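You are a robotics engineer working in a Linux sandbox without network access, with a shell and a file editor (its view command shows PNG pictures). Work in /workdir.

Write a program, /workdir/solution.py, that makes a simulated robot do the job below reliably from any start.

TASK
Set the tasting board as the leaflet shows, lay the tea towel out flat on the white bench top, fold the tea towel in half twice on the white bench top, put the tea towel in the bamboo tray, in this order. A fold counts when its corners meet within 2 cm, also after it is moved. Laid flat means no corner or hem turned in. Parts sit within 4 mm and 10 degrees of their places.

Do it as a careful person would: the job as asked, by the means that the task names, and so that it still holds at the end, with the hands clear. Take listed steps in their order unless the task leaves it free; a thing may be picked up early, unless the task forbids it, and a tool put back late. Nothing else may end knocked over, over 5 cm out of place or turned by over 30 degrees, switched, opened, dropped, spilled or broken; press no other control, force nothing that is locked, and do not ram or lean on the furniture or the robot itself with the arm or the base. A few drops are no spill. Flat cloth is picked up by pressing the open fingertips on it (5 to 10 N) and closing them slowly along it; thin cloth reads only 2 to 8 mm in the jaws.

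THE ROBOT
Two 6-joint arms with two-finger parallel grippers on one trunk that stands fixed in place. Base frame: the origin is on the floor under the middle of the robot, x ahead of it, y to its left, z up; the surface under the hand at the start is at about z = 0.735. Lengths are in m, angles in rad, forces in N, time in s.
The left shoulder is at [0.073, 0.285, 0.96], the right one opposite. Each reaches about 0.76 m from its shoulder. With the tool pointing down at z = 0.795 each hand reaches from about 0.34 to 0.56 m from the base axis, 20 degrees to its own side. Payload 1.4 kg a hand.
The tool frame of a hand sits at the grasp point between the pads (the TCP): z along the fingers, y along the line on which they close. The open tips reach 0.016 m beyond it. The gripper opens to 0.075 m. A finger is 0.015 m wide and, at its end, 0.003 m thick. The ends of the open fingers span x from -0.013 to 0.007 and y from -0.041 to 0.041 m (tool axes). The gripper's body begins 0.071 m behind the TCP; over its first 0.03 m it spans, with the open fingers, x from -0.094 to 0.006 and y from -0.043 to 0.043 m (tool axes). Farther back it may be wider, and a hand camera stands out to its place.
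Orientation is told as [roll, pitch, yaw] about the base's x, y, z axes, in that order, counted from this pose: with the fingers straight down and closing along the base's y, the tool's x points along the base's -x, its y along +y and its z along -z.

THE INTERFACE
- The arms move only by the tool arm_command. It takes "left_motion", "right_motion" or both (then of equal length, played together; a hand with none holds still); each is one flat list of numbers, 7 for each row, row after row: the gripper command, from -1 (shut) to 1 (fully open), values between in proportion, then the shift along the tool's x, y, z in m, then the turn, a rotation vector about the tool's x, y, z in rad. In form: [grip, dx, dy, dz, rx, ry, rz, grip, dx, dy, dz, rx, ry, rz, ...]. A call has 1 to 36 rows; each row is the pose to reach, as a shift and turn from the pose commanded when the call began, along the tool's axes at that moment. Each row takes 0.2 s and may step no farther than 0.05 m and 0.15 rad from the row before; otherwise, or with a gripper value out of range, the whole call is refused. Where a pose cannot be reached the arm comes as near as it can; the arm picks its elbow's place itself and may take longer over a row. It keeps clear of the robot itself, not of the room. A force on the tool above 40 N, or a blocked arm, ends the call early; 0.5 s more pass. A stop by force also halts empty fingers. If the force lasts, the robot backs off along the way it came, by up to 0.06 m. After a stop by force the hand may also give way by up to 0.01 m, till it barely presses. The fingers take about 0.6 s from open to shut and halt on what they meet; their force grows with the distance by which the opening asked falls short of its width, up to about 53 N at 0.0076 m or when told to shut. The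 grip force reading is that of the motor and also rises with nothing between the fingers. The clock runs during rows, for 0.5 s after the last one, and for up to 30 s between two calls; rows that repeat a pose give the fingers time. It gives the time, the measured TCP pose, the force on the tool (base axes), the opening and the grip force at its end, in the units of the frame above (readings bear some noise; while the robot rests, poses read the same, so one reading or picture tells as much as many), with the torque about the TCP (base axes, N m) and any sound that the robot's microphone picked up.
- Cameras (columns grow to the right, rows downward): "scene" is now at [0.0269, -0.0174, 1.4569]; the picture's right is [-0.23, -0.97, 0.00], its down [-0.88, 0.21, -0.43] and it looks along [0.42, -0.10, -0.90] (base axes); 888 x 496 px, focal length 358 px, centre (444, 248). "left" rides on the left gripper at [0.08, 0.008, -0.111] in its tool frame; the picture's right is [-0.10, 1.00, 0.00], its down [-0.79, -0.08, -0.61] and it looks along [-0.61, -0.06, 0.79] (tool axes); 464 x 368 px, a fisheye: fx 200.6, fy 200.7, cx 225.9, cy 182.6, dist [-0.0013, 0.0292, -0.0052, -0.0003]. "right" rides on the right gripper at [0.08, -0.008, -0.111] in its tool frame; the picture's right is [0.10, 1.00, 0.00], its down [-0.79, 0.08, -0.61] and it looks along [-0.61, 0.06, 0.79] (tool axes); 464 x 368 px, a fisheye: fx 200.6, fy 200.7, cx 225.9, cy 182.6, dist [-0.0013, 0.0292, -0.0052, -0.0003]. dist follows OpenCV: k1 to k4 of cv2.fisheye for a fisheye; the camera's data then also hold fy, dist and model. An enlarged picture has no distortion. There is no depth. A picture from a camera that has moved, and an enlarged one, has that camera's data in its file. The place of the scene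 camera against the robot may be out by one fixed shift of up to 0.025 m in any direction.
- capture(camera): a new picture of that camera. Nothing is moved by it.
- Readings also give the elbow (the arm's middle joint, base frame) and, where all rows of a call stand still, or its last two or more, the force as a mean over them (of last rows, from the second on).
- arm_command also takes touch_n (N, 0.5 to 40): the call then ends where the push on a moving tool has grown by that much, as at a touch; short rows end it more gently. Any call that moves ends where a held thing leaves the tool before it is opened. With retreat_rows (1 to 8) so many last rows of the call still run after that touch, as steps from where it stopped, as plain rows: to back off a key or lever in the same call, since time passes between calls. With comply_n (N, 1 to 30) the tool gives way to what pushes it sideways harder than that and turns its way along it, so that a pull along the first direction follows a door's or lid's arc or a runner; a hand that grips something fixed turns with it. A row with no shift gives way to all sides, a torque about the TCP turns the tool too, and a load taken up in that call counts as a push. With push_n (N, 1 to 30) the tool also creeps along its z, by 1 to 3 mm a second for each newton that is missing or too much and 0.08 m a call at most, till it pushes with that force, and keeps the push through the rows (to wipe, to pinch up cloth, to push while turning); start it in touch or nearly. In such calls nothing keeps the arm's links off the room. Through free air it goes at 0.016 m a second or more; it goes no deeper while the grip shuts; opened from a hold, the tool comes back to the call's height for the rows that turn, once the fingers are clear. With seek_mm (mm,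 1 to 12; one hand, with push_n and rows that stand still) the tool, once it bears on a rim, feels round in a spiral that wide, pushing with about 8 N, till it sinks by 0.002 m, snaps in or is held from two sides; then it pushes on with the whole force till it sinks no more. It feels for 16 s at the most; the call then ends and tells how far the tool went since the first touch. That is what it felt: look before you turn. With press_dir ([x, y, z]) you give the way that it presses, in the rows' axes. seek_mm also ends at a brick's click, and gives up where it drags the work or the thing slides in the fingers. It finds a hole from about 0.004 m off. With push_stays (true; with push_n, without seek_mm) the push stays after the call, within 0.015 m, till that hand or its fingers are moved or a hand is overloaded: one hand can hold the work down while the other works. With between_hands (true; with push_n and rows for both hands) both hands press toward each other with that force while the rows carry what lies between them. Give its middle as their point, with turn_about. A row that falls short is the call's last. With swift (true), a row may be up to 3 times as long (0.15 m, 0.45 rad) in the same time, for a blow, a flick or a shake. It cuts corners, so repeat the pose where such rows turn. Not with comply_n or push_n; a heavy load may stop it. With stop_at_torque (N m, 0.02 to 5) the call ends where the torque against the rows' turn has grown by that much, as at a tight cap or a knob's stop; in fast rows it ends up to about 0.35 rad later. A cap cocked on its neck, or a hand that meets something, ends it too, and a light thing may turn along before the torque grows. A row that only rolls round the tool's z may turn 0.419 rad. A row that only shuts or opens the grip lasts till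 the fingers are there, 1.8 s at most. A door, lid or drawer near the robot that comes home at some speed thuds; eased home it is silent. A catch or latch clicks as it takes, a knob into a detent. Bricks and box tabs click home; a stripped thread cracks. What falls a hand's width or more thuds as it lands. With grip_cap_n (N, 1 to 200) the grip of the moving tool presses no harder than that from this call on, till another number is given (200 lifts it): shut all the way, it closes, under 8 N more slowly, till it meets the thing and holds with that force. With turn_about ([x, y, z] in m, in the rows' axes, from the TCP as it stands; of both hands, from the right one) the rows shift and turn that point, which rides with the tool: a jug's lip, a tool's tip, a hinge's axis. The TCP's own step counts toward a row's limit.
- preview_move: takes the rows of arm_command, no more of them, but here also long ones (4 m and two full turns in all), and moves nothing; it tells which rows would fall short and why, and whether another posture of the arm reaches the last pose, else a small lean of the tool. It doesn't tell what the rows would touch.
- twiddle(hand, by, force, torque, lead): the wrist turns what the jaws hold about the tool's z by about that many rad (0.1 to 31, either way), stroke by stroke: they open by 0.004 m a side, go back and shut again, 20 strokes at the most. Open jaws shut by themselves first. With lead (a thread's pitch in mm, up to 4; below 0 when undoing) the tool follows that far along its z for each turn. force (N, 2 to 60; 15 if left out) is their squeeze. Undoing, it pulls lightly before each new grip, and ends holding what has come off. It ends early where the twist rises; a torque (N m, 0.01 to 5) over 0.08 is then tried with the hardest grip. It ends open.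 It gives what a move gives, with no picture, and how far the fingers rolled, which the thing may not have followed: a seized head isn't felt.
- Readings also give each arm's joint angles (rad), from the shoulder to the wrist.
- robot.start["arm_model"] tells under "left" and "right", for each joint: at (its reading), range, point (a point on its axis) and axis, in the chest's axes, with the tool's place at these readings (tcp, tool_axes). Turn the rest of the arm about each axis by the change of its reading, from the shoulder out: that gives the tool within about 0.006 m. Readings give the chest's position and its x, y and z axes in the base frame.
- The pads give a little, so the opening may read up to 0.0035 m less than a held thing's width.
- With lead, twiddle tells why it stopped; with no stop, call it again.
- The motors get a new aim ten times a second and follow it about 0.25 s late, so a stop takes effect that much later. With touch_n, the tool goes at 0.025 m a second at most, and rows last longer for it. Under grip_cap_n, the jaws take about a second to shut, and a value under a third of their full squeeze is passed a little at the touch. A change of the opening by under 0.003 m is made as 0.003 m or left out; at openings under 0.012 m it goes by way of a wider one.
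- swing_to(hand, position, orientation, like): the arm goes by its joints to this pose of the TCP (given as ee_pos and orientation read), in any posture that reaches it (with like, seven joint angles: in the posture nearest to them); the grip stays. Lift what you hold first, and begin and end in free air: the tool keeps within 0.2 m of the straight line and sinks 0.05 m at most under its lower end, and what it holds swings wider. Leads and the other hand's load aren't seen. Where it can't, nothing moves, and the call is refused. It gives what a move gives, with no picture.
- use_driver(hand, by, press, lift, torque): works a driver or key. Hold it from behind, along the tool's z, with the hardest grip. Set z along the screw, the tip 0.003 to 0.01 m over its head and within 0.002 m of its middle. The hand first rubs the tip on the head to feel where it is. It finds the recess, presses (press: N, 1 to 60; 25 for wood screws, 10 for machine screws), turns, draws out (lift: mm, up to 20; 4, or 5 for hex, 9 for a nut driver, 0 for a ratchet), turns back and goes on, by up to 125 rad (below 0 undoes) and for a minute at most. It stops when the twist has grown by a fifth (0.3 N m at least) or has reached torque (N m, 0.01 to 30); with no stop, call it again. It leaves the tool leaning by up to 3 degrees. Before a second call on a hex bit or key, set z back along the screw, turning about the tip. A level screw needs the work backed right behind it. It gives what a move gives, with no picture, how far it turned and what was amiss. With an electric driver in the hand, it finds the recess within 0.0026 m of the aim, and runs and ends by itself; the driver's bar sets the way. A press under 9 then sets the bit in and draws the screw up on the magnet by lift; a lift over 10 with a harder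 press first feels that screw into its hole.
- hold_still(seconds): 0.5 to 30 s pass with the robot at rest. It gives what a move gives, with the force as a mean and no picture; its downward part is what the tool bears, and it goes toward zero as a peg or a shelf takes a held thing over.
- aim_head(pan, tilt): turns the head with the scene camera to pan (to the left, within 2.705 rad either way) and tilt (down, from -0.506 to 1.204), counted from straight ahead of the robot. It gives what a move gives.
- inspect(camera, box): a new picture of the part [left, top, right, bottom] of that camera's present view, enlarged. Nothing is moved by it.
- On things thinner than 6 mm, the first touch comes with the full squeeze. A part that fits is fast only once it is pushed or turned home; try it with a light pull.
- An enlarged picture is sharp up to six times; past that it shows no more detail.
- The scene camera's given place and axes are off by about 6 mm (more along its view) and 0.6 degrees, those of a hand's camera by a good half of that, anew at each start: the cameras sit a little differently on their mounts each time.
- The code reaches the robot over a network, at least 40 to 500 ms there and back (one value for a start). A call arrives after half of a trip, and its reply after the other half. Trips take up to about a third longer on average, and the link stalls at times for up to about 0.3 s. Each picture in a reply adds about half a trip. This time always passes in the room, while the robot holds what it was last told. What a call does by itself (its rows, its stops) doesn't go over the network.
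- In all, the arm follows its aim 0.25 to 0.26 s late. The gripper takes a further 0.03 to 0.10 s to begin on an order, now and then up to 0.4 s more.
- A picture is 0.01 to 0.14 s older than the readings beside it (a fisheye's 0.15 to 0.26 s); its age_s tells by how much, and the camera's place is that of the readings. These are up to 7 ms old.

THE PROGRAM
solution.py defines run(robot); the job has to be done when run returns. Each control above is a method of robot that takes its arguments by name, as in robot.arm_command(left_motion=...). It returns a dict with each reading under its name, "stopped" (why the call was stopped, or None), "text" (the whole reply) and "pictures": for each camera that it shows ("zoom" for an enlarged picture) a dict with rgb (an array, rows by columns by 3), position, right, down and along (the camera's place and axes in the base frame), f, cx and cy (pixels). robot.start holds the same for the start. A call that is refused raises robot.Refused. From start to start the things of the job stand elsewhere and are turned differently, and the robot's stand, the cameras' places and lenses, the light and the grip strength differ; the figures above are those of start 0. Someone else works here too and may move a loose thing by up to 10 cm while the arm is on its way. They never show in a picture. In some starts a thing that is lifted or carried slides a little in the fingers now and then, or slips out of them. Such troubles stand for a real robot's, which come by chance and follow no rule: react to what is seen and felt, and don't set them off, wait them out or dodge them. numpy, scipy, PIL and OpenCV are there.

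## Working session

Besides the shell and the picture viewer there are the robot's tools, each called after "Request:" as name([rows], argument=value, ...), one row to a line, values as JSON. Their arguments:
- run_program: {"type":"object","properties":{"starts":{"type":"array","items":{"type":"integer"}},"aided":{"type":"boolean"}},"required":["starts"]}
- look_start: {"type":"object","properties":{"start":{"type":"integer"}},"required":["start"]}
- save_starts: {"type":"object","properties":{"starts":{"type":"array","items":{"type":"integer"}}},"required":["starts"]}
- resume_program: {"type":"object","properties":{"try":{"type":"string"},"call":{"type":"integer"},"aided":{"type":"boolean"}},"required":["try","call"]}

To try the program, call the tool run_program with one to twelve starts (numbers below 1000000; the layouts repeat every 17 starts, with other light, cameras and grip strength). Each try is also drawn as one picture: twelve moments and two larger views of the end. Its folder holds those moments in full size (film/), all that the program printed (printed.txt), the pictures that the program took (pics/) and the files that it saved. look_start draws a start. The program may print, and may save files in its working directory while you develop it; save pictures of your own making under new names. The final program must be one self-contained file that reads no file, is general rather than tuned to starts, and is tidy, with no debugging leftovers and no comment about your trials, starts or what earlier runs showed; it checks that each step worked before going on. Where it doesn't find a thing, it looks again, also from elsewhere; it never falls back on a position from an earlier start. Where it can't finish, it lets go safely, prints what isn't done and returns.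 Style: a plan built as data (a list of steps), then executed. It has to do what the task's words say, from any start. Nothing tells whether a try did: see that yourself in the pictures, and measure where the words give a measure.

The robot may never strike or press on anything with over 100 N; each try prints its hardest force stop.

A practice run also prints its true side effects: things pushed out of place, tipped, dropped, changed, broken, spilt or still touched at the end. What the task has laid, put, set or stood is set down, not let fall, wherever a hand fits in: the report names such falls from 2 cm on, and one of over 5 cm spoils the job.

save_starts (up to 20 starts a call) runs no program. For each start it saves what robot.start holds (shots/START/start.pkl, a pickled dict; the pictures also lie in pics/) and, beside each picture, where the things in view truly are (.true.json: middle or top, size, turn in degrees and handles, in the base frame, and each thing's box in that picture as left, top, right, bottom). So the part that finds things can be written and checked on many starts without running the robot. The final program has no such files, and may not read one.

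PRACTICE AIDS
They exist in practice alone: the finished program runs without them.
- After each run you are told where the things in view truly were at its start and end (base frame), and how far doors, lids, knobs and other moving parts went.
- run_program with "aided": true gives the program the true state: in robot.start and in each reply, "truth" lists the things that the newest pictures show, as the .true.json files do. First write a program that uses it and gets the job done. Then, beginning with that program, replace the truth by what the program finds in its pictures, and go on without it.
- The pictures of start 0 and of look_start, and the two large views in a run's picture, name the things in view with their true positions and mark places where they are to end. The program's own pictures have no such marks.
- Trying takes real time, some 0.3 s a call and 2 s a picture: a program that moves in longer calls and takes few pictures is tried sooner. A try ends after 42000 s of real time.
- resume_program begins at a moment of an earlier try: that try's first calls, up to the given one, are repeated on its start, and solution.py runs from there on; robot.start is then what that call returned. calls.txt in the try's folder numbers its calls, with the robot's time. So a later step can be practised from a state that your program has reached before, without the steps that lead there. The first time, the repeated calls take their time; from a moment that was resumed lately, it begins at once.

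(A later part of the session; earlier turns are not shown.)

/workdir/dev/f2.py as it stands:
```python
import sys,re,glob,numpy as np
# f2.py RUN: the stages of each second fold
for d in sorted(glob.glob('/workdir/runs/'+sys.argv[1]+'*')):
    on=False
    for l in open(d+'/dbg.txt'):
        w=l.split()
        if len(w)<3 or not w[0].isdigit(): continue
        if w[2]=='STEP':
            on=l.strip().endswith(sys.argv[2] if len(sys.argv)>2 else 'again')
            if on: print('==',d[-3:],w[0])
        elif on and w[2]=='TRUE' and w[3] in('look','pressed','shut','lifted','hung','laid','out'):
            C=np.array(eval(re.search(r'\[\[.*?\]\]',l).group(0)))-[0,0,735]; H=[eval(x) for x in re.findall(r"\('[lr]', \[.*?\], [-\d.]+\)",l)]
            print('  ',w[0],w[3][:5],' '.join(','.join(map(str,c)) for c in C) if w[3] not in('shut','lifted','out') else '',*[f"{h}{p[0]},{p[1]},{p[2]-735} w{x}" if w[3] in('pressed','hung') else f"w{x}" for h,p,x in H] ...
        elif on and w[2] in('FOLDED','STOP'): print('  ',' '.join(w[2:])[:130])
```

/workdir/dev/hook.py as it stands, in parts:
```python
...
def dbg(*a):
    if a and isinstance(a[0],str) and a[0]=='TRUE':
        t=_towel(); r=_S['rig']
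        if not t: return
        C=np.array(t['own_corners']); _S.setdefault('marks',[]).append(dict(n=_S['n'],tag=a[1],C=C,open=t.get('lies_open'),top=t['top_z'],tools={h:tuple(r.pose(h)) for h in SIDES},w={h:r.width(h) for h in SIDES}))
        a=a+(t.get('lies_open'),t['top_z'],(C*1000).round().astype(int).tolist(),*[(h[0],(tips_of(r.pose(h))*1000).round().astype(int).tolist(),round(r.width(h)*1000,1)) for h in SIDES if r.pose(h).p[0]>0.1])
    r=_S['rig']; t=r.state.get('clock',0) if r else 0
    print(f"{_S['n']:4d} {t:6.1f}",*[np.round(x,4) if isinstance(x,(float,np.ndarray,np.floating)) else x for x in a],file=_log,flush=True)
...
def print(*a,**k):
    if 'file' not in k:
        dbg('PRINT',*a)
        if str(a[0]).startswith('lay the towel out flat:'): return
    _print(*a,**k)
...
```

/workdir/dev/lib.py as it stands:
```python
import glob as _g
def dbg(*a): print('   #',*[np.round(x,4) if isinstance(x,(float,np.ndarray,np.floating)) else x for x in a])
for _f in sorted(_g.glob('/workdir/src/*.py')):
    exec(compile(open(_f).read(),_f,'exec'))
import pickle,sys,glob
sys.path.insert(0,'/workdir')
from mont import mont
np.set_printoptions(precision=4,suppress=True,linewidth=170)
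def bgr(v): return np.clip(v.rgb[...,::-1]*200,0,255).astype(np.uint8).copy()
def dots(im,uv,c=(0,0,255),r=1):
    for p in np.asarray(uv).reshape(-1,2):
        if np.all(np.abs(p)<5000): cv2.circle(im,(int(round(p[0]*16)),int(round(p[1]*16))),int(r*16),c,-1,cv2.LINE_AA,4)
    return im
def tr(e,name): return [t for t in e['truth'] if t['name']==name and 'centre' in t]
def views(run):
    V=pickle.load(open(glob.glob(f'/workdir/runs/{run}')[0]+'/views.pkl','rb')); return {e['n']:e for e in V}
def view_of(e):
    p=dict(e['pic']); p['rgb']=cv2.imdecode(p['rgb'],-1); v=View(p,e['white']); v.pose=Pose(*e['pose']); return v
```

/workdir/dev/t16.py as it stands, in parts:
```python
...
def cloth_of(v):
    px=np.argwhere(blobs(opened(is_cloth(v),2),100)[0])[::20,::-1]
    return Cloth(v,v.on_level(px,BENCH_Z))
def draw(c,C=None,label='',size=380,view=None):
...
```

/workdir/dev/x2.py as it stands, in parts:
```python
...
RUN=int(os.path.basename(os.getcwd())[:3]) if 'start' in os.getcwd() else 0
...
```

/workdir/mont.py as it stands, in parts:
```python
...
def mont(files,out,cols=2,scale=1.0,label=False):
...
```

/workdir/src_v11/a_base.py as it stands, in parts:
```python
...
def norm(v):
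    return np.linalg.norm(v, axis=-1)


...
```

```bash
cd /workdir/dev; python3 f2.py 062 2>&1 | cut -c1-200 | head -70; grep -h "PRINT \(spread\|fold_\|check_t\|turn_to\)" ../runs/062*/dbg.txt | cut -c18-70 | paste -sd' ' | fold -w 220
```

```text
== 221 497
   501 look 556,-7,1 552,-6,2 272,-88,8 270,-87,1
   FOLDED 1 [0.299 0.149 0.295 0.148] [0.152 0.301 0.152 0.301] [0.002 0.002 0.004 0.003] 0.5203
   528 press 555,-6,1 551,-5,2 271,-89,8 269,-88,1 l421,-70,2 w66.5 r451,-182,2 w38.9
   531 shut  w4.1 w3.6   532 lifte  w4.1 w3.6   537 hung 429,-47,25 427,-43,31 412,-44,33 414,-47,25 l419,-73,148 w4.1 r448,-176,162 w3.6
   540 laid 0.46,0.72,-735.52 0.56,-0.68,-735.47 w4.1 w3.6
   543 out  w14.4 w13.9   548 look 526,43,6 521,46,7 515,50,3 525,46,6
== 221 986
   990 look 278,-92,12 277,-85,13 559,-19,2 555,-20,1
   FOLDED 1 [0.292 0.143 0.3 0.147] [0.15 0.301 0.15 0.301] [0.003 0.001 0.009 0.009] 0.5062
   1010 press 278,-92,12 277,-85,13 559,-19,2 555,-20,1 l424,-72,2 w65.5 r448,-180,2 w38.4
   1013 shut  w3.8 w1.9   1014 lifte  w3.8 w1.9   1019 hung 411,-51,31 396,-57,35 433,-58,31 423,-65,28 l426,-76,148 w3.8 r447,-179,161 w1.9
   1022 laid 0.46,0.72,-735.52 0.57,-0.68,-735.47 w3.8 w1.9
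   1025 out  w13.9 w14.4   1030 look 535,43,1 527,43,2 538,34,5 540,30,7
== 223 1237
   1241 look 292,30,3 582,80,1 577,82,3 295,26,11
   FOLDED 1 [0.301 0.146 0.294 0.146] [0.149 0.302 0.149 0.302] [0.002 0.001 0.003 0.001] 0.5145
   1282 press 291,30,3 580,79,1 575,82,3 294,25,11 l442,33,2 w65.9 r460,-78,2 w38.9
   1285 shut  w9.2 w4.4   1286 lifte  w9.2 w4.1   1291 hung 427,1,1 484,4,1 455,59,29 423,32,16 l441,31,147 w9.2 r459,-74,161 w4.1
   1294 laid 0.49,0.73,-735.48 0.49,-0.73,-735.47 w8.9 w4.1
   1297 out  w14.1 w13.7   1302 look 571,-25,1 573,-18,1 530,52,2 528,29,2
== 223 1707
   1711 look 352,-136,2 360,-131,1 618,-1,2 611,-7,2
== 225 770
   774 look 582,-5,9 585,1,1 332,143,1 325,128,11
   FOLDED 1 [0.297 0.147 0.289 0.146] [0.297 0.149 0.297 0.149] [0.001 0.007 0.006 0.001] 0.5064
   808 press 582,-3,9 584,3,1 333,143,1 326,128,11 l444,58,2 w65.8 r392,-39,2 w38.9
   811 shut  w4.8 w3.4   812 lifte  w4.6 w3.4   817 hung 472,47,32 454,64,28 458,77,33 418,77,39 l440,55,146 w4.6 r391,-38,162 w3.4
   820 laid 0.49,0.73,-735.48 0.48,-0.73,-735.48 w4.8 w3.4
   823 out  w14.4 w14.4   828 look 522,54,11 524,59,4 521,61,3 513,52,1
== 227 578
   582 look 270,3,5 274,4,11 564,32,6 558,31,1
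   FOLDED 1 [0.297 0.144 0.298 0.148] [0.149 0.3 0.149 0.3 ] [0.002 0.003 0.002 0.003] 0.5134
   618 press 269,4,4 274,6,11 561,32,7 556,31,1 l420,5,2 w66.0 r433,-108,2 w38.9
   621 shut  w3.7 w2.1   622 lifte  w3.7 w2.1   627 hung 399,-2,39 374,1,50 440,7,34 432,3,30 l419,0,149 w3.7 r430,-104,161 w2.1
   630 laid 0.51,0.73,-735.46 0.52,-0.73,-735.45 w3.7 w2.1
   633 out  w14.5 w13.8   638 look 506,9,1 488,11,4 536,6,8 532,7,1
== 232 643
   647 look 611,-5,15 610,1,11 344,-107,1 343,-109,7
   FOLDED 1 [0.302 0.149 0.295 0.145] [0.149 0.305 0.149 0.305] [0.001 0.004 0.002 0.001] 0.5168
   678 press 611,-5,15 609,1,11 342,-106,1 341,-108,7 l429,53,2 w38.9 r475,-53,2 w65.9
   681 shut  w3.0 w3.3   682 lifte  w3.0 w3.3   687 hung 496,-42,29 488,-6,23 461,-41,20 462,-49,26 l431,52,161 w3.0 r473,-49,145 w3.3
   690 laid 0.49,-0.73,-735.48 0.53,0.67,-735.52 w2.6 w3.3
   693 out  w13.7 w14.4   698 look 477,-124,5 500,-81,22 499,-100,3 485,-110,1
== 236 527
   531 look 560,-93,2 557,-85,1 266,-84,1 271,-86,6
   FOLDED 1 [0.3 0.147 0.298 0.146] [0.304 0.149 0.304 0.149] [0.002 0.003 0.003 0.004] 0.5183
   563 press 560,-93,2 557,-85,1 266,-84,1 271,-86,6 l420,37,2 w38.9 r420,-75,2 w65.9
   566 shut  w4.1 w4.4   567 lifte  w4.1 w4.1   572 hung 423,-84,27 423,-75,26 402,-84,29 398,-82,30 l417,36,163 w4.1 r418,-70,148 w4.1
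   575 laid 0.49,-0.72,-735.49 0.57,0.6,-735.55 w3.7 w4.4
   578 out  w13.7 w14.4   583 look 533,-70,7 535,-60,5 535,-65,4 527,-67,1
 spread  1.0 [1 1 3 2] L4 t1079  fold_on  0.51 [4 8] L4 t1305  fold_ag  0.26 [ 8 11 13] L4 t1783  turn_to  0.26 [ 8 11 14] L4 t1852  check_t  0.27 [ 8  8 11] L4 t1992  spread  0.97 [1 1 1 9] L7 t3698  fold_on  0.51 [5 8]
 L7 t3880  fold_ag  0.25 [15 15 19] L7 t4307  turn_to  0.25 [15 16 20] L7 t4359  check_t  0.25 [14 15 16] L7 t4486  spread  0.94 [7 1 1 2] L4 t1352  fold_on  0.51 [14 38] L4 t1619  spread  0.97 [ 1 12  9  1] L7 t2894  fo
ld_on  0.5 [ 3 68] L7 t3124  spread  0.98 [4 3 1 9] L15 t4013  fold_on  0.5 [7 8] L15 t4267  fold_ag  0.31 [69 82 87] L15 t6037  turn_to FAILED 0.31 [69 82 87] L15 t6041  spread  0.97 [1 1 1 1] L7 t8036  fold_on  0.52 [ 
9 10] L7 t8314  spread  0.93 [ 3  1  1 10] L20 t6288  fold_on FAILED 0.93 [268 274] L20 t6528  spread  0.94 [ 3  1  1 10] L9 t8171  fold_on FAILED 0.93 [261 274] L9 t8367  spread  0.95 [8 6 7 6] L8 t2702  fold_on  0.51 [
11 19] L8 t2898  fold_ag  0.25 [12 13 14] L8 t3391  turn_to  0.26 [12 13 13] L8 t3454  check_t  0.27 [12 14 16] L8 t3591  spread FAILED 0.81 [14 11 15  7] L28 t6937  spread FAILED 0.81 [14 11 15  7] L0 t6961  spread FAIL
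ED 0.81 [14 11 15  7] L0 t6986  spread FAILED 0.81 [14 11 15  7] L0 t7009  spread  0.98 [ 6 10  4  2] L4 t1523  fold_on  0.51 [9 9] L4 t1713  fold_ag  0.24 [31 44 48] L4 t2235  turn_to  0.26 [32 43 48] L4 t2350  check_t 
FAILED 0.33 [ 82 102 112] L4 t2496  spread  0.92 [ 5  5  6 13] L18 t7220  fold_on FAILED 0.92 [261 282] L18 t7719  spread  0.96 [6 1 5 2] L5 t1993  fold_on  0.5 [6 9] L5 t2233  fold_ag  0.29 [33 39 52] L5 t2845  turn_to 
 0.28 [34 38 51] L5 t2907  check_t  0.29 [38 46 59] L5 t3042  spread FAILED 0.88 [6 2 5 1] L8 t3319  spread FAILED 0.88 [6 2 5 1] L0 t4327  spread  0.97 [4 1 7 3] L3 t1362  fold_on  0.5 [10 11] L3 t1666  fold_ag  0.26 [ 
9 10 11] L3 t2135  turn_to  0.26 [ 9  9 11] L3 t2199  check_t  0.27 [ 8  9 11] L3 t2324  spread  0.94 [13  1  2 17] L17 t6229  fold_on FAILED 0.91 [259 273] L17 t6607  spread  0.94 [13  1  6  1] L2 t7449  fold_on FAILED 
0.91 [247 274] L2 t7779
```

```bash
cd /workdir/dev; cat > t73.py <<'E'
import sys,re,glob,numpy as np
for d in sorted(glob.glob('/workdir/runs/'+sys.argv[1]+'*')):
    C=None
    for l in open(d+'/dbg.txt'):
        w=l.split()
        if len(w)>4 and w[2]=='TRUE' and w[3]=='look': C=np.array(eval(re.search(r'\[\[.*?\]\]',l).group(0)))
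        if len(w)>4 and w[2]=='PRINT' and w[3]=='spread':
            n=np.linalg.norm
            print(d[-3:],w[0],'sides',[int(n((C[i]-C[i-1])[:2])) for i in range(4)],'diag',int(n(C[0]-C[2])),int(n(C[1]-C[3])),C[:,2]-735,w[-2],end=' ')
        if len(w)>4 and w[2]=='PRINT' and w[3]=='fold_on': print(' '.join(w[4:8]))
E
python3 t73.py 062
```

```text
221 406 sides [290, 291, 293, 290] diag 412 413 [1 1 3 2] L4 0.51 [4 8] L4
221 905 sides [280, 282, 293, 279] diag 405 396 [1 1 1 9] L7 0.51 [5 8] L7
222 462 sides [277, 288, 281, 278] diag 395 400 [7 1 1 2] L4 0.51 [14 38] L4
222 750 sides [287, 286, 289, 287] diag 407 407 [ 1 12  9  1] L7 0.5 [ 3 68]
223 1145 sides [289, 290, 293, 287] diag 410 408 [4 3 1 9] L15 0.5 [7 8] L15
223 1622 sides [290, 290, 282, 285] diag 414 396 [1 1 1 1] L7 0.52 [ 9 10]
224 1138 sides [270, 287, 274, 287] diag 398 394 [ 3  1  1 10] L20 FAILED 0.93 [268 274]
224 1768 sides [270, 287, 279, 287] diag 400 393 [ 3  1  1 10] L9 FAILED 0.93 [261 274]
225 690 sides [290, 287, 290, 276] diag 410 398 [8 6 7 6] L8 0.51 [11 19] L8
226 1476 sides [198, 273, 203, 288] diag 343 347 [14 11 13  7] L28 226 1476 sides [198, 273, 203, 288] diag 343 347 [14 11 13  7] L0 226 1476 sides [198, 273, 203, 288] diag 343 347 [14 11 13  7] L0 226 1476 sides [198, 273, 203, 288] diag 343 347 [14 11 13  7] L0 227 496 sides [289, 291, 292, 284] diag 414 403 [ 6 10  4  2] L4 0.51 [9 9] L4
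227 1306 sides [285, 280, 290, 260] diag 406 383 [ 5  5  6 13] L18 FAILED 0.92 [261 282]
232 555 sides [288, 280, 289, 287] diag 403 405 [6 1 5 2] L5 0.5 [6 9] L5
235 1244 sides [293, 246, 231, 205] diag 336 351 [6 2 5 1] L8 235 1797 sides [293, 246, 231, 205] diag 336 351 [6 2 5 1] L0 236 427 sides [288, 284, 292, 286] diag 413 401 [4 1 7 3] L3 0.5 [10 11] L3
236 1034 sides [276, 269, 287, 281] diag 409 377 [13  1  2 17] L17 FAILED 0.91 [259 273]
236 1367 sides [286, 271, 285, 268] diag 396 391 [13  1  6  1] L2 FAILED 0.91 [247 274]
```

```bash
cd /workdir/dev; cat > f1.py <<'E'
import sys,re,glob,numpy as np
# f1.py RUN: fold-1 stages; corners sorted near-right, near-left, far-right, far-left
for d in sorted(glob.glob('/workdir/runs/'+sys.argv[1]+'*')):
    on=False
    try: L=open(d+'/dbg.txt').readlines()
    except: continue
    for l in L:
        w=l.split()
        if len(w)<4: continue
        if w[2]=='STEP': on=l.strip().endswith('in half'); S={}
        if on and w[2]=='TRUE':
            C=np.array(eval(re.search(r'\[\[.*?\]\]',l).group(0)))-[0,0,735]; H=[eval(x) for x in re.findall(r"\('[lr]'.*?\)",l)]
            S[w[3]]=(C,H,w[0])
            if w[3]=='out' and all(k in S for k in('pressed','ready','shut')):
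                P=S['pressed'][0]; o=np.argsort(P[:,0]); o=list(o[:2][np.argsort(P[o[:2],1])])+list(o[2:][np.argsort(P[o[2:],1])])
                R,H,_=S['ready']
                if len(H)<2: continue
                a,b=np.array(H[1][1]),np.array(H[0][1]); u=(b-a)[:2]/np.linalg.norm((b-a)[:2]); n=np.array([u[1],-u[0]])
                f=lambda v:','.join('%d'%x for x in v)
                print(d.split('/')[-1].replace('start',''),w[0],'z',f(P[o,2]),'w',[h[2] for h in S['shut'][1]],'hang x',f((R[o,:2]-a[:2])@n),'z',f(R[o,2]),'=> R',f(C[o[0]]-C[o[2]]),'L',f(C[o[1]]-C[o[3]]))
E
for r in 034 035 037 04 05 06; do python3 f1.py $r; done
```

```text
034_192 741 z 13,11,6,2 w [2.1, 2.4] hang x -11,-8,31,36 z 1,30,1,26 => R -29,-12,-8 L -4,-8,-3
037_205 946 z 1,4,1,1 w [2.4, 2.0] hang x -7,-5,10,16 z 10,13,15,22 => R -3,-4,1 L 0,-2,-2
037_208 553 z 3,2,1,2 w [2.2, 2.2] hang x -11,-5,1,5 z 30,26,39,23 => R 0,-6,-2 L -6,-3,-1
037_214 759 z 1,1,1,2 w [2.5, 2.5] hang x -44,-14,-4,5 z 40,15,37,19 => R -14,-9,2 L -1,-7,0
037_217 615 z 1,4,1,8 w [2.3, 2.5] hang x 9,9,10,43 z 21,19,22,33 => R -2,3,-1 L 2,3,-9
059_220 115 z 13,8,1,21 w [1.7, 2.6] hang x -12,-9,12,32 z 35,33,38,51 => R -1,-1,-2 L 4,10,-20
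062_221 452 z 1,2,1,2 w [2.4, 2.4] hang x -2,-19,10,0 z 30,29,34,33 => R -2,-3,0 L 1,1,-8
062_221 941 z 9,1,1,1 w [2.4, 2.4] hang x -13,-4,17,11 z 32,32,37,35 => R -1,5,-1 L -8,1,-2
062_222 504 z 2,1,7,1 w [2.2, 2.7] hang x -2,15,6,5 z 21,5,22,49 => R -1,-11,-9 L 34,-14,8
062_222 792 z 1,13,1,9 w [2.7, 2.7] hang x -10,-37,4,7 z 21,33,26,29 => R -1,-2,-2 L -37,-57,-3
062_223 1191 z 3,4,1,9 w [2.2, 2.2] hang x 1,8,21,14 z 32,30,36,41 => R -4,-5,-2 L 4,1,-7
062_223 1659 z 1,1,1,1 w [2.2, 2.2] hang x -2,-3,29,20 z 33,35,42,42 => R -2,9,-1 L -2,10,1
062_225 724 z 6,8,8,7 w [2.4, 2.2] hang x -16,4,24,36 z 35,26,43,53 => R 7,2,-8 L 16,3,-11
062_227 532 z 2,6,4,10 w [2.3, 2.3] hang x -4,-14,34,32 z 17,31,26,36 => R -1,8,-5 L -2,5,-7
062_232 595 z 5,1,1,6 w [2.2, 2.2] hang x 13,6,15,28 z 32,49,37,39 => R -2,1,-6 L -8,0,-4
062_236 481 z 6,1,3,4 w [3.0, 2.2] hang x 2,-10,6,10 z 22,40,25,39 => R -5,-7,-5 L -10,-4,-1
```

```bash
cd /workdir; ls runs/062_start222/pics | sed -n '1,4p;300,312p'; ls runs/062_start222/pics | wc -l; awk '$1>=748 && $1<=790' runs/062_start222/dbg.txt | cut -c1-220; cat dev/raw.py; sed -n 1,140p src/c_view.py
```

```text
0
 749  939.5 survey [ 0.472 -0.357  0.751] -85.2635 ['teapot', 'lid', 'cup 1', 'cup 2', 'cup 3']
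 750  939.5 TRUE look 0.97 0.747 [[297, -224, 736], [277, 62, 747], [566, 82, 744], [584, -205, 736]]
 750  939.5 GAPS False 4/3 0/2 2/6 5/5 |0,0,0 |0,3,2 |0,0,0 |1,0,0 1.0112
 750  939.5 PRINT spread  0.97 [ 1 12  9  1] L7 t2894
 750  939.5 STEP fold the towel in half
 752  939.5 survey [ 0.472 -0.357  0.751] -85.2714 ['teapot', 'lid', 'cup 1', 'cup 2', 'cup 3']
 753  939.5 TRUE look 0.97 0.747 [[297, -224, 736], [277, 62, 747], [566, 82, 744], [584, -205, 736]]
 753  939.5 PREVIEW ok
 753  939.5 crease pinches ('right', [0.437, -0.199], [0.0, 0.0, -1.0], 1.62, 0.84) ('left', [0.423, 0.079], [0.01, -0.12, -0.99], -1.52, 0.88)
 753  939.5 lay plan 0.6848 [ 0.413 -0.047  0.74 ] [-0.995 -0.1   -0.   ] 0.0499
 757  951.9 cloth seen right [ 1.725 10.389 -5.316] [0.629 0.142 1.896] 0.5169
 759  953.1 cloth seen left [ 1.626 -5.546 -0.582] [ 0.249 -0.207 -0.35 ] 0.5576
 762  956.1 tip seen right [-0.5  0.   0. ] 0.9581
 762  956.1 hover right [1.223 0.972 8.737]
 764  957.9 tip seen right [ 2. -1.  0.] 0.9496
 764  957.9 pressed right -0.3369 [2.923 0.672 0.   ] [-1.3, 0.7, 10.1]
 767  960.5 tip seen right [-1.5  0.5  0. ] 0.9602
 767  960.5 hover right [-2.315  0.308  7.9  ]
 769  962.4 tip seen right [0.  0.5 0. ] 0.9588
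 769  962.4 hover right [ 0.385 -0.091  8.5  ]
 771  964.1 tip seen right [ 1.5 -1.5  0. ] 0.849
 771  964.1 pressed right -0.1 [-0.277 -0.928  0.   ] [-0.3, 0.5, 10.2]
 773  966.0 tip seen left [-4.  -3.5  0. ] 0.9498
 773  966.0 hover left [-4.306 -3.658  8.95 ]
 775  968.0 tip seen left [0.5 0.  0. ] 0.9516
 775  968.0 hover left [ 1.194 -0.258  6.25 ]
 777  969.7 tip seen left [1.5 1.  0. ] 0.9572
 777  969.7 pressed left -1.5496 [1.294 0.842 0.   ] [1.1, -2.4, 7.8]
 777  969.7 TRUE pressed 0.97 0.748 [[297, -224, 736], [277, 61, 748], [566, 82, 744], [582, -208, 736]] ('l', [424, 80, 736], 38.6) ('r', [437, -200, 736], 39.3)
 778  978.8 TRUE gathered False 0.89 0.75 [[313, -225, 736], [291, 63, 749], [555, 82, 744], [570, -209, 736]] ('l', [425, 80, 736], 11.4) ('r', [440, -200, 736], 10.4)
 780  981.0 TRUE shut 0.88 0.752 [[313, -223, 736], [296, 66, 748], [553, 83, 744], [570, -208, 736]] ('l', [426, 81, 737], 2.7) ('r', [441, -201, 737], 2.7)
 781  982.0 TRUE lifted 0.88 0.761 [[312, -222, 736], [294, 65, 748], [553, 83, 744], [570, -207, 736]] ('l', [427, 83, 747], 2.7) ('r', [442, -201, 750], 2.7)
 786  986.5 TRUE hung [0, 0] 0.1 0.906 [[428, -216, 761], [398, 65, 761], [432, 74, 757], [441, -216, 760]] ('l', [423, 79, 893], 2.7) ('r', [437, -199, 895], 2.7)
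 788  990.9 TRUE ready 0.14 0.906 [[615, -180, 756], [567, 95, 768], [611, 107, 764], [630, -179, 761]] ('l', [603, 112, 898], 2.7) ('r', [624, -164, 894], 2.7)
 789  993.7 TRUE laid [[0.73, 0.08, -0.68], [0.74, -0.05, -0.67]] 0.5 0.748 [[567, -190, 736], [506, 43, 739], [543, 100, 741], [568, -189, 738]] ('l', [406, 91, 746], 2.7) ('r', [432, -184, 746], 2.7)
from lib import *
# raw.py cols width run:n,n   pictures cropped to the towel, true corners as small dots
ims=[]; W=int(sys.argv[2])
for a in sys.argv[3:]:
    run,ns=a.split(':'); V=views(run+'*')
    for n in ns.split(','):
        k=min(V,key=lambda k:abs(k-int(n))); e=V[k]; v=view_of(e); im=np.clip(v.rgb[...,::-1]*300,0,255).astype(np.uint8)
        px=np.argwhere((blobs(opened(is_cloth(v),2),50) or [np.ones(im.shape[:2],bool)])[0]); lo,hi=px.min(0),px.max(0); c=(lo+hi)/2; r=(hi-lo).max()/2+12; s=W/2/r
        M=np.array([[s,0,W/2-s*c[1]],[0,s,W/2-s*c[0]]]); im=cv2.warpAffine(im,M,(W,W),flags=cv2.INTER_CUBIC)
        t=[x for x in e['truth'] or [] if x['name']=='tea towel' and 'own_corners' in x]
        if t:
            for i,p in enumerate(v.project(t[0]['own_corners'])):
                p=M@[*p,1]
                if np.abs(p).max()<3000: cv2.circle(im,(int(p[0]),int(p[1])),2,(0,0,255),-1); cv2.putText(im,'ABCD'[i],(int(p[0])+4,int(p[1])-4),0,.45,(0,0,255),1)
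        cv2.putText(im,f"{run} {k} {e['cam']}",(3,14),0,.55,(0,0,255),1); ims.append(im)
mont(ims,'../pics/a.png',int(sys.argv[1]),1)
# ---------------------------------------------------------------- pictures

class View:
    """A picture with its camera's data and white-balanced colour measures."""

    def __init__(self, picture, white=None, shift=(0, 0, 0)):
        self.rgb = np.asarray(picture["rgb"], np.float32)
        axes = np.array([picture["right"], picture["down"], picture["along"]], float).T
        self.pose = Pose(np.array(picture["position"], float) + axes @ shift, Rotation.from_matrix(axes).as_matrix())
        self.focal = np.array([picture["f"], picture.get("fy", picture["f"])])
        self.centre = np.array([picture["cx"], picture["cy"]]) - 0.5
        self.dist = picture.get("dist") if picture.get("model") == "fisheye" else None
        self.size = np.array(self.rgb.shape[1::-1])
        self.white = self.bench_colour() if white is None else white
        self.rgb /= self.white
        r, g, b = np.moveaxis(self.rgb, -1, 0)
        total = r + g + b + 0.08
        self.light = total / 3
        self.warm = (r - b) / total
        self.red = np.minimum(1.25 * (r + b) - 2.5 * g, 1.5 * (r - g)) / total
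        self.green = (g - r) / total
        self.glaze = np.maximum(self.green, 0)
        off_hue = cv2.blur(g - b, (3, 3))
        self.teal = (g - r - np.maximum(3 * off_hue, -off_hue)) / total

    def bench_colour(self):
        """The colour of the bright, nearly grey part of the picture."""
        px = cv2.blur(self.rgb, (3, 3))[::3, ::3].reshape(-1, 3)
        top, low = px.max(1), px.min(1)
        px = px[(low > 0.74 * top) & (top > 90) & (top < 250)]
        if len(px) < 50:
            return np.full(3, 200.0, np.float32)
        total = px.sum(1)
        level = np.percentile(total, 70)
        bright = px[total >= np.percentile(total, 40)]
        return (np.median(bright / bright.sum(1, keepdims=True), 0) * level).astype(np.float32)

    def project(self, points):
        c = (np.asarray(points, float) - self.pose.p) @ self.pose.R
        if self.dist is None:
            return self.centre + self.focal * c[..., :2] / np.maximum(c[..., 2:], 1e-3)
        r = np.maximum(norm(c[..., :2]), 1e-9)
        return self.centre + self.focal * c[..., :2] * (self.bend(np.arctan2(r, c[..., 2])) / r)[..., None]

    def bend(self, t):
        return t * (1 + sum(k * t ** (2 * i + 2) for i, k in enumerate(self.dist)))

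    def rays(self, pixels):
        xy = (np.asarray(pixels, float) - self.centre) / self.focal
        if self.dist is not None:
            r = np.maximum(norm(xy), 1e-9)
            t = r
            for _ in range(6):
                t = t - (self.bend(t) - r) * 0.9
            return lifted(xy * (np.sin(t) / r)[..., None], np.cos(t)) @ self.pose.R.T
        return unit(lifted(xy, 1.0)) @ self.pose.R.T

    def on_level(self, pixels, z):
        d = self.rays(pixels)
        return self.pose.p + d * ((z - self.pose.p[2]) / np.minimum(d[..., 2:], -1e-3))

    def shows(self, pixels, margin=2):
        inside = np.all((pixels >= margin) & (pixels <= self.size - 1 - margin), -1)
        if self.dist is not None:
            inside &= norm((pixels - self.centre) / self.focal) < 1.08
        return inside

    def covered(self, clouds, margin):
        """A mask of the picture's part that convex clouds of points take up, grown by a margin in pixels."""
        mask = np.zeros(self.light.shape, np.uint8)
        for cloud in clouds:
            uv = np.clip(self.project(cloud), -2000, 2000)
            cv2.fillConvexPoly(mask, cv2.convexHull(np.round(uv).astype(np.int32)), 1)
        return grown(mask, margin)

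    def box_round(self, points):
        uv = self.project(points)
        low = np.clip(uv.min(0), 0, self.size - 12)
        return floats([*low, *np.clip(uv.max(0), low + 10, self.size)])


def sample(image, pixels):
    """Bilinear values of an image at an array of pixel places."""
    uv = np.asarray(pixels, np.float32)
    flat = uv if uv.ndim == 3 else uv.reshape(1, -1, 2)
    values = cv2.remap(np.asarray(image, np.float32), flat, None, cv2.INTER_LINEAR, borderMode=cv2.BORDER_REPLICATE)
    return values.reshape(uv.shape[:-1] + image.shape[2:])


class Chart:
    """A square grid on a level plane, onto which pictures are drawn as seen from above."""

    def __init__(self, middle, half, cell, z=BENCH_Z):
        self.cell, self.z = cell, z
        self.origin = np.asarray(middle[:2], float) - half
        steps = np.arange(int(2 * half / cell) + 1)
        self.shape = (len(steps), len(steps))
        self.points = lifted(self.place(np.stack(np.meshgrid(steps, steps), -1)), z)

    def place(self, cells):
        return self.origin + self.cell * np.asarray(cells, float)

    def cells(self, points):
        return (np.asarray(points, float)[..., :2] - self.origin) / self.cell

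    def draw(self, view, image):
        uv = view.project(self.points)
        values = sample(image, uv)
        values[~view.shows(uv, 0)] = 0
        return values

    def read(self, image, points):
        return sample(image, self.cells(points))


def blobs(mask, least):
    """The connected parts of a mask with at least so many cells, the largest first."""
    count, labels, stats, _ = cv2.connectedComponentsWithStats(mask.astype(np.uint8), connectivity=4)
    order = sorted(range(1, count), key=lambda k: -stats[k, 4])
    return [labels == k for k in order if stats[k, 4] >= least]


def outline(mask):
    contours = cv2.findContours(mask.astype(np.uint8), cv2.RETR_EXTERNAL, cv2.CHAIN_APPROX_NONE)[0]
    return max(contours, key=cv2.contourArea)[:, 0].astype(float)


def disc(radius):
    return cv2.getStructuringElement(cv2.MORPH_ELLIPSE, (2 * int(radius) + 1,) * 2)


def opened(mask, radius):
    return cv2.morphologyEx(mask.astype(np.uint8), cv2.MORPH_OPEN, disc(radius)) > 0


def closed(mask, radius):
    return cv2.morphologyEx(mask.astype(np.uint8), cv2.MORPH_CLOSE, disc(radius)) > 0


def grown(mask, radius):ls: cannot access 'runs/062_start222/pics': No such file or directory
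ls: cannot access 'runs/062_start222/pics': No such file or directory
```

```bash
cd /workdir/dev; ls ../runs/062_start222; cat t16.py | head -20; for r in 037_start217:615 059_start220:115 037_start208:553 037_start205:946; do n=${r#*:}; awk -v n=$n '$1>=n-45 && $1<=n' ../runs/${r%:*}/dbg.txt | grep "TRUE look\|cloth seen\|crease pin" | cut -c1-130 | tail -12; echo; done
```

```text
calls.pkl
calls.txt
dbg.txt
film.png
marks.pkl
printed.txt
solution.py
from lib import *
def cloth_of(v):
    px=np.argwhere(blobs(opened(is_cloth(v),2),100)[0])[::20,::-1]
    return Cloth(v,v.on_level(px,BENCH_Z))
def draw(c,C=None,label='',size=380,view=None):
    im=np.clip(c.chart.draw(view,view.rgb)[...,::-1]*250,0,255).astype(np.uint8); n=im.shape[0]; k=size/n
    im=np.ascontiguousarray(cv2.resize(im,(size,size),interpolation=cv2.INTER_AREA if k<1 else cv2.INTER_LINEAR).transpose(1,0,2)[::-1,::-1])
    px=lambda p:(size-1-c.chart.cells(p)*k)[...,::-1]
    for q in c.corners():
        u=px(q.point).astype(int); col=(0,0,255) if q.trust>0.4 else (255,0,0)
        cv2.circle(im,tuple(u.tolist()),2,col,-1)
        if q.trust>0.08: cv2.putText(im,f'{q.trust*100:.0f}',(int(u[0])+4,int(u[1])-4),0,.45,col,1)
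    if C is not None:
        for i,u in enumerate(px(np.array(C)).astype(int)): cv2.putText(im,'abcd'[i],(int(u[0])-4,int(u[1])+4),0,.5,(0,200,255),2)
    cv2.putText(im,label,(3,14),0,.45,(0,0,0),1); return im,px
def towel_truth(e):
    t=[x for x in e['truth'] or [] if x['name']=='tea towel' and 'own_corners' in x]; return t[0] if t else None
if __name__=='__main__':
    ims=[]
    for run in ['010_start2','010_start5','010_start16']:
 570  803.4 TRUE look 0.95 0.75 [[316, 97, 739], [349, -191, 736], [614, -191, 736], [609, 101, 743]]
 573  803.4 TRUE look 0.95 0.75 [[316, 97, 739], [349, -191, 736], [614, -191, 736], [609, 101, 743]]
 573  803.4 crease pinches ('right', [0.472, -0.179], [0.0, 0.0, -1.0], 1.59, 0.84) ('left', [0.468, 0.104], [0.0, -0.12, -0.99], 
 577  818.2 cloth seen right [-4.388  0.031 -5.924] [ 0.453 -0.041 -0.572] 0.9021
 579  819.8 cloth seen left [ 0.299 -1.433 -0.832] [-0.317 -0.225 -0.924] 0.8209
 583  824.8 cloth seen right [ 0.759 -2.23   0.066] [ 0.402 -0.057 -0.323] 0.8866
 586  828.5 cloth seen right [ 0.277 -0.247 -0.123] [0.174 0.024 0.011] 0.8814
 589  832.1 cloth seen right [ 0.074 -0.223 -0.4  ] [0.098 0.066 0.051] 0.8814
 592  835.5 cloth seen right [-2.02  -0.167 -3.492] [-0.454 -0.173 -0.227] 0.836
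 595  839.2 cloth seen left [1.314 2.714 0.368] [-0.134 -0.015  0.163] 0.8159
 598  842.8 cloth seen left [ 0.199  0.098 -0.271] [-0.022  0.035 -0.05 ] 0.8159
 601  846.2 cloth seen left [-2.556  0.304 -1.572] [ 0.204 -0.015  0.286] 0.801

  72  917.7 TRUE look 0.97 0.756 [[300, 144, 743], [586, 114, 756], [562, -167, 736], [281, -141, 748]]
  75  917.7 TRUE look 0.97 0.756 [[300, 144, 743], [586, 114, 756], [562, -167, 736], [281, -141, 748]]
  75  917.7 crease pinches ('right', [0.429, -0.144], [0.0, 0.0, -1.0], 1.48, 0.87) ('left', [0.456, 0.134], [-0.01, -0.12, -0.99]
  79  932.1 cloth seen right [ 0.063  1.996 -3.629] [1.626 1.858 0.804] 0.6471
  81  933.5 cloth seen left [-9.464 -6.955 -3.154] [ 1.446 -0.58   0.738] 0.5607

 509  511.0 cloth seen right [ 3.966  0.661 -2.243] [ 0.763 -0.168  1.311] 0.9744
 511  512.1 cloth seen left [ 3.848 -2.984 -3.185] [-0.102 -0.116 -0.769] 0.8093
 515  516.1 cloth seen right [-0.383 -2.128 -1.097] [ 0.648 -0.271 -0.449] 0.9744
 518  518.9 cloth seen right [-2.32  -0.189 -2.42 ] [ 0.049 -0.22  -0.279] 0.9744
 521  522.0 cloth seen right [ 0.622  0.429 -0.484] [ 0.207 -0.159 -0.011] 0.9641
 524  524.8 cloth seen right [-1.826 -0.463 -2.708] [-0.183 -0.102 -0.212] 0.9692
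 527  527.8 cloth seen left [0.683 2.194 0.114] [-0.257 -0.14   0.297] 0.7629
 530  530.7 cloth seen left [-0.704 -0.279 -0.111] [-0.105 -0.155  0.062] 0.7784
 533  533.5 cloth seen left [-2.715  0.92  -1.767] [ 0.229 -0.282  0.422] 0.8247
 536  536.6 cloth seen left [-0.399 -0.222 -0.417] [-0.107 -0.142  0.458] 0.7938
 539  539.4 cloth seen left [-2.921  0.715 -1.415] [ 0.285 -0.28   0.349] 0.8093

 904 1406.0 TRUE look 0.99 0.743 [[593, -187, 736], [305, -222, 736], [275, 72, 739], [563, 103, 736]]
 907 1406.0 TRUE look 0.99 0.743 [[593, -187, 736], [305, -222, 736], [275, 72, 739], [563, 103, 736]]
 907 1406.0 crease pinches ('right', [0.456, -0.209], [0.01, -0.12, -0.99], -1.46, 0.79) ('left', [0.425, 0.069], [0.0, 0.0, -1.0]
 911 1423.0 cloth seen right [ 4.105  1.164 -0.177] [0.133 0.129 2.273] 0.8848
 913 1424.8 cloth seen left [ 0.912  0.275 -3.599] [-0.119  0.024 -0.372] 0.9738
 917 1429.8 cloth seen right [ 1.058 -3.236 -0.321] [ 0.091  0.02  -0.243] 0.8784
 920 1433.5 cloth seen right [0.072 0.039 0.426] [ 0.083  0.04  -0.036] 0.8897
 923 1437.0 cloth seen right [-0.764 -0.024 -1.36 ] [-0.121  0.082  0.148] 0.8929
 926 1440.8 cloth seen left [1.385 1.649 0.024] [-0.277 -0.054  0.268] 0.9529
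 929 1444.5 cloth seen left [ 0.297 -0.216 -0.083] [-0.14   0.069  0.015] 0.9476
 932 1448.0 cloth seen left [-1.977 -0.247 -1.602] [ 0.18  -0.096  0.194] 0.973
```

```bash
cd /workdir/dev; cat > t74.py <<'E'
from t16 import *
ims=[]
for run,n0,ns in [('059_start220',75,(79,81)),('037_start217',573,(577,579))]:
    V=views(run); c=cloth_of(view_of(V[n0]))
    for n in (n0,)+ns:
        v=view_of(V[n]); im,px=draw(c,None,f'{run} {n} {V[n]["cam"]}',480,v)
        dots(im,px(c.line[::4]),(0,0,255),0.6); ims.append(im)
mont(ims,'../pics/a.png',3,1)
E
python3 t74.py
```

```text
Traceback (most recent call last):
  File "/workdir/dev/t74.py", line 4, in <module>
    V=views(run); c=cloth_of(view_of(V[n0]))
  File "/workdir/dev/lib.py", line 16, in views
    V=pickle.load(open(glob.glob(f'/workdir/runs/{run}')[0]+'/views.pkl','rb')); return {e['n']:e for e in V}
                  ~~~~^^^^^^^^^^^^^^^^^^^^^^^^^^^^^^^^^^^^^^^^^^^^^^^^^^^^^^^^
FileNotFoundError: [Errno 2] No such file or directory: '/workdir/runs/037_start217/views.pkl'
```

View /workdir/pics/a.png

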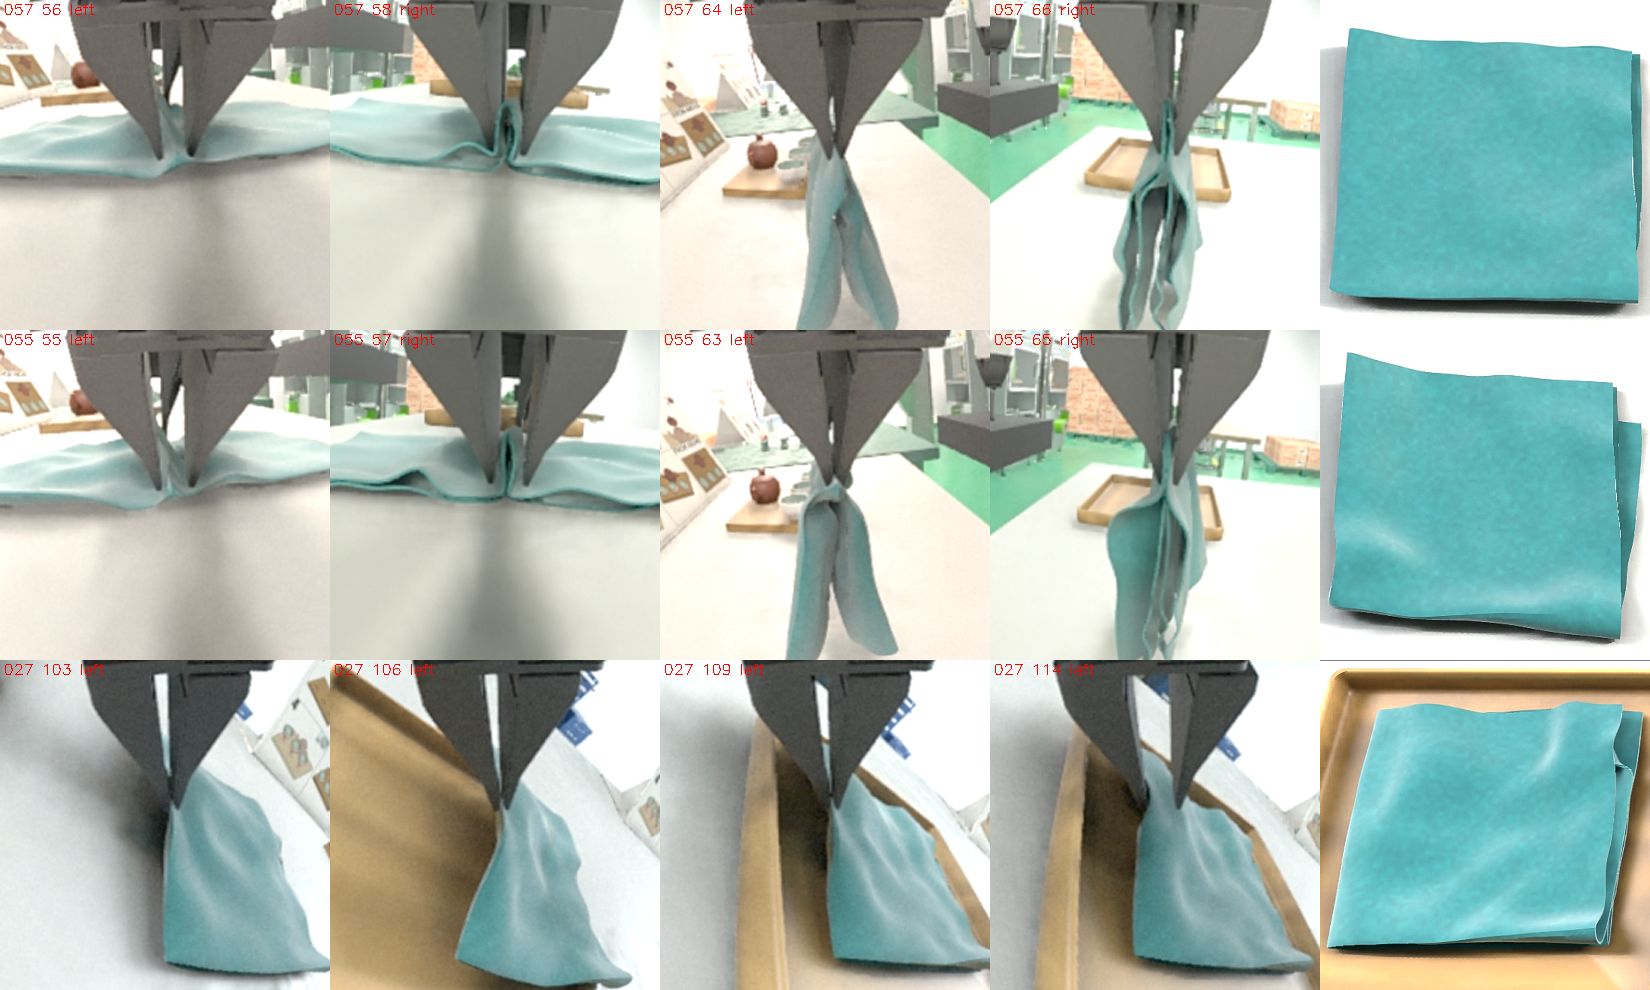

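```bash
cd /workdir/dev; ls ../runs/*/views.pkl | cut -d/ -f3 | paste -sd' '; sed -i "s/,('037_start217',573,(577,579))//" t74.py; python3 t74.py
```

```text
010_start10 010_start6 011_start29 011_start39 011_start60 015_start0 015_start17 017_start188 017_start189 017_start190 017_start191 017_start192 017_start193 017_start194 017_start197 017_start198 017_start200 017_start201 017_start202 019_start198 020_start184 021_start198 022_start198 023_start198 024_start198 025_start198 026_start198 027_start184 028_start184 029_start192 030_start192 031_start192 032_start192 035_start184 036_start184 038_start211 039_start208 040_start208 041_start208 042_start208 043_start208 044_start208 045_start208 046_start208 047_start208 048_start208 049_start208 050_start208 051_start208 052_start208 053_start208 054_start208 055_start208 056_start208 057_start208 058_start220 059_start220 060_start220
```

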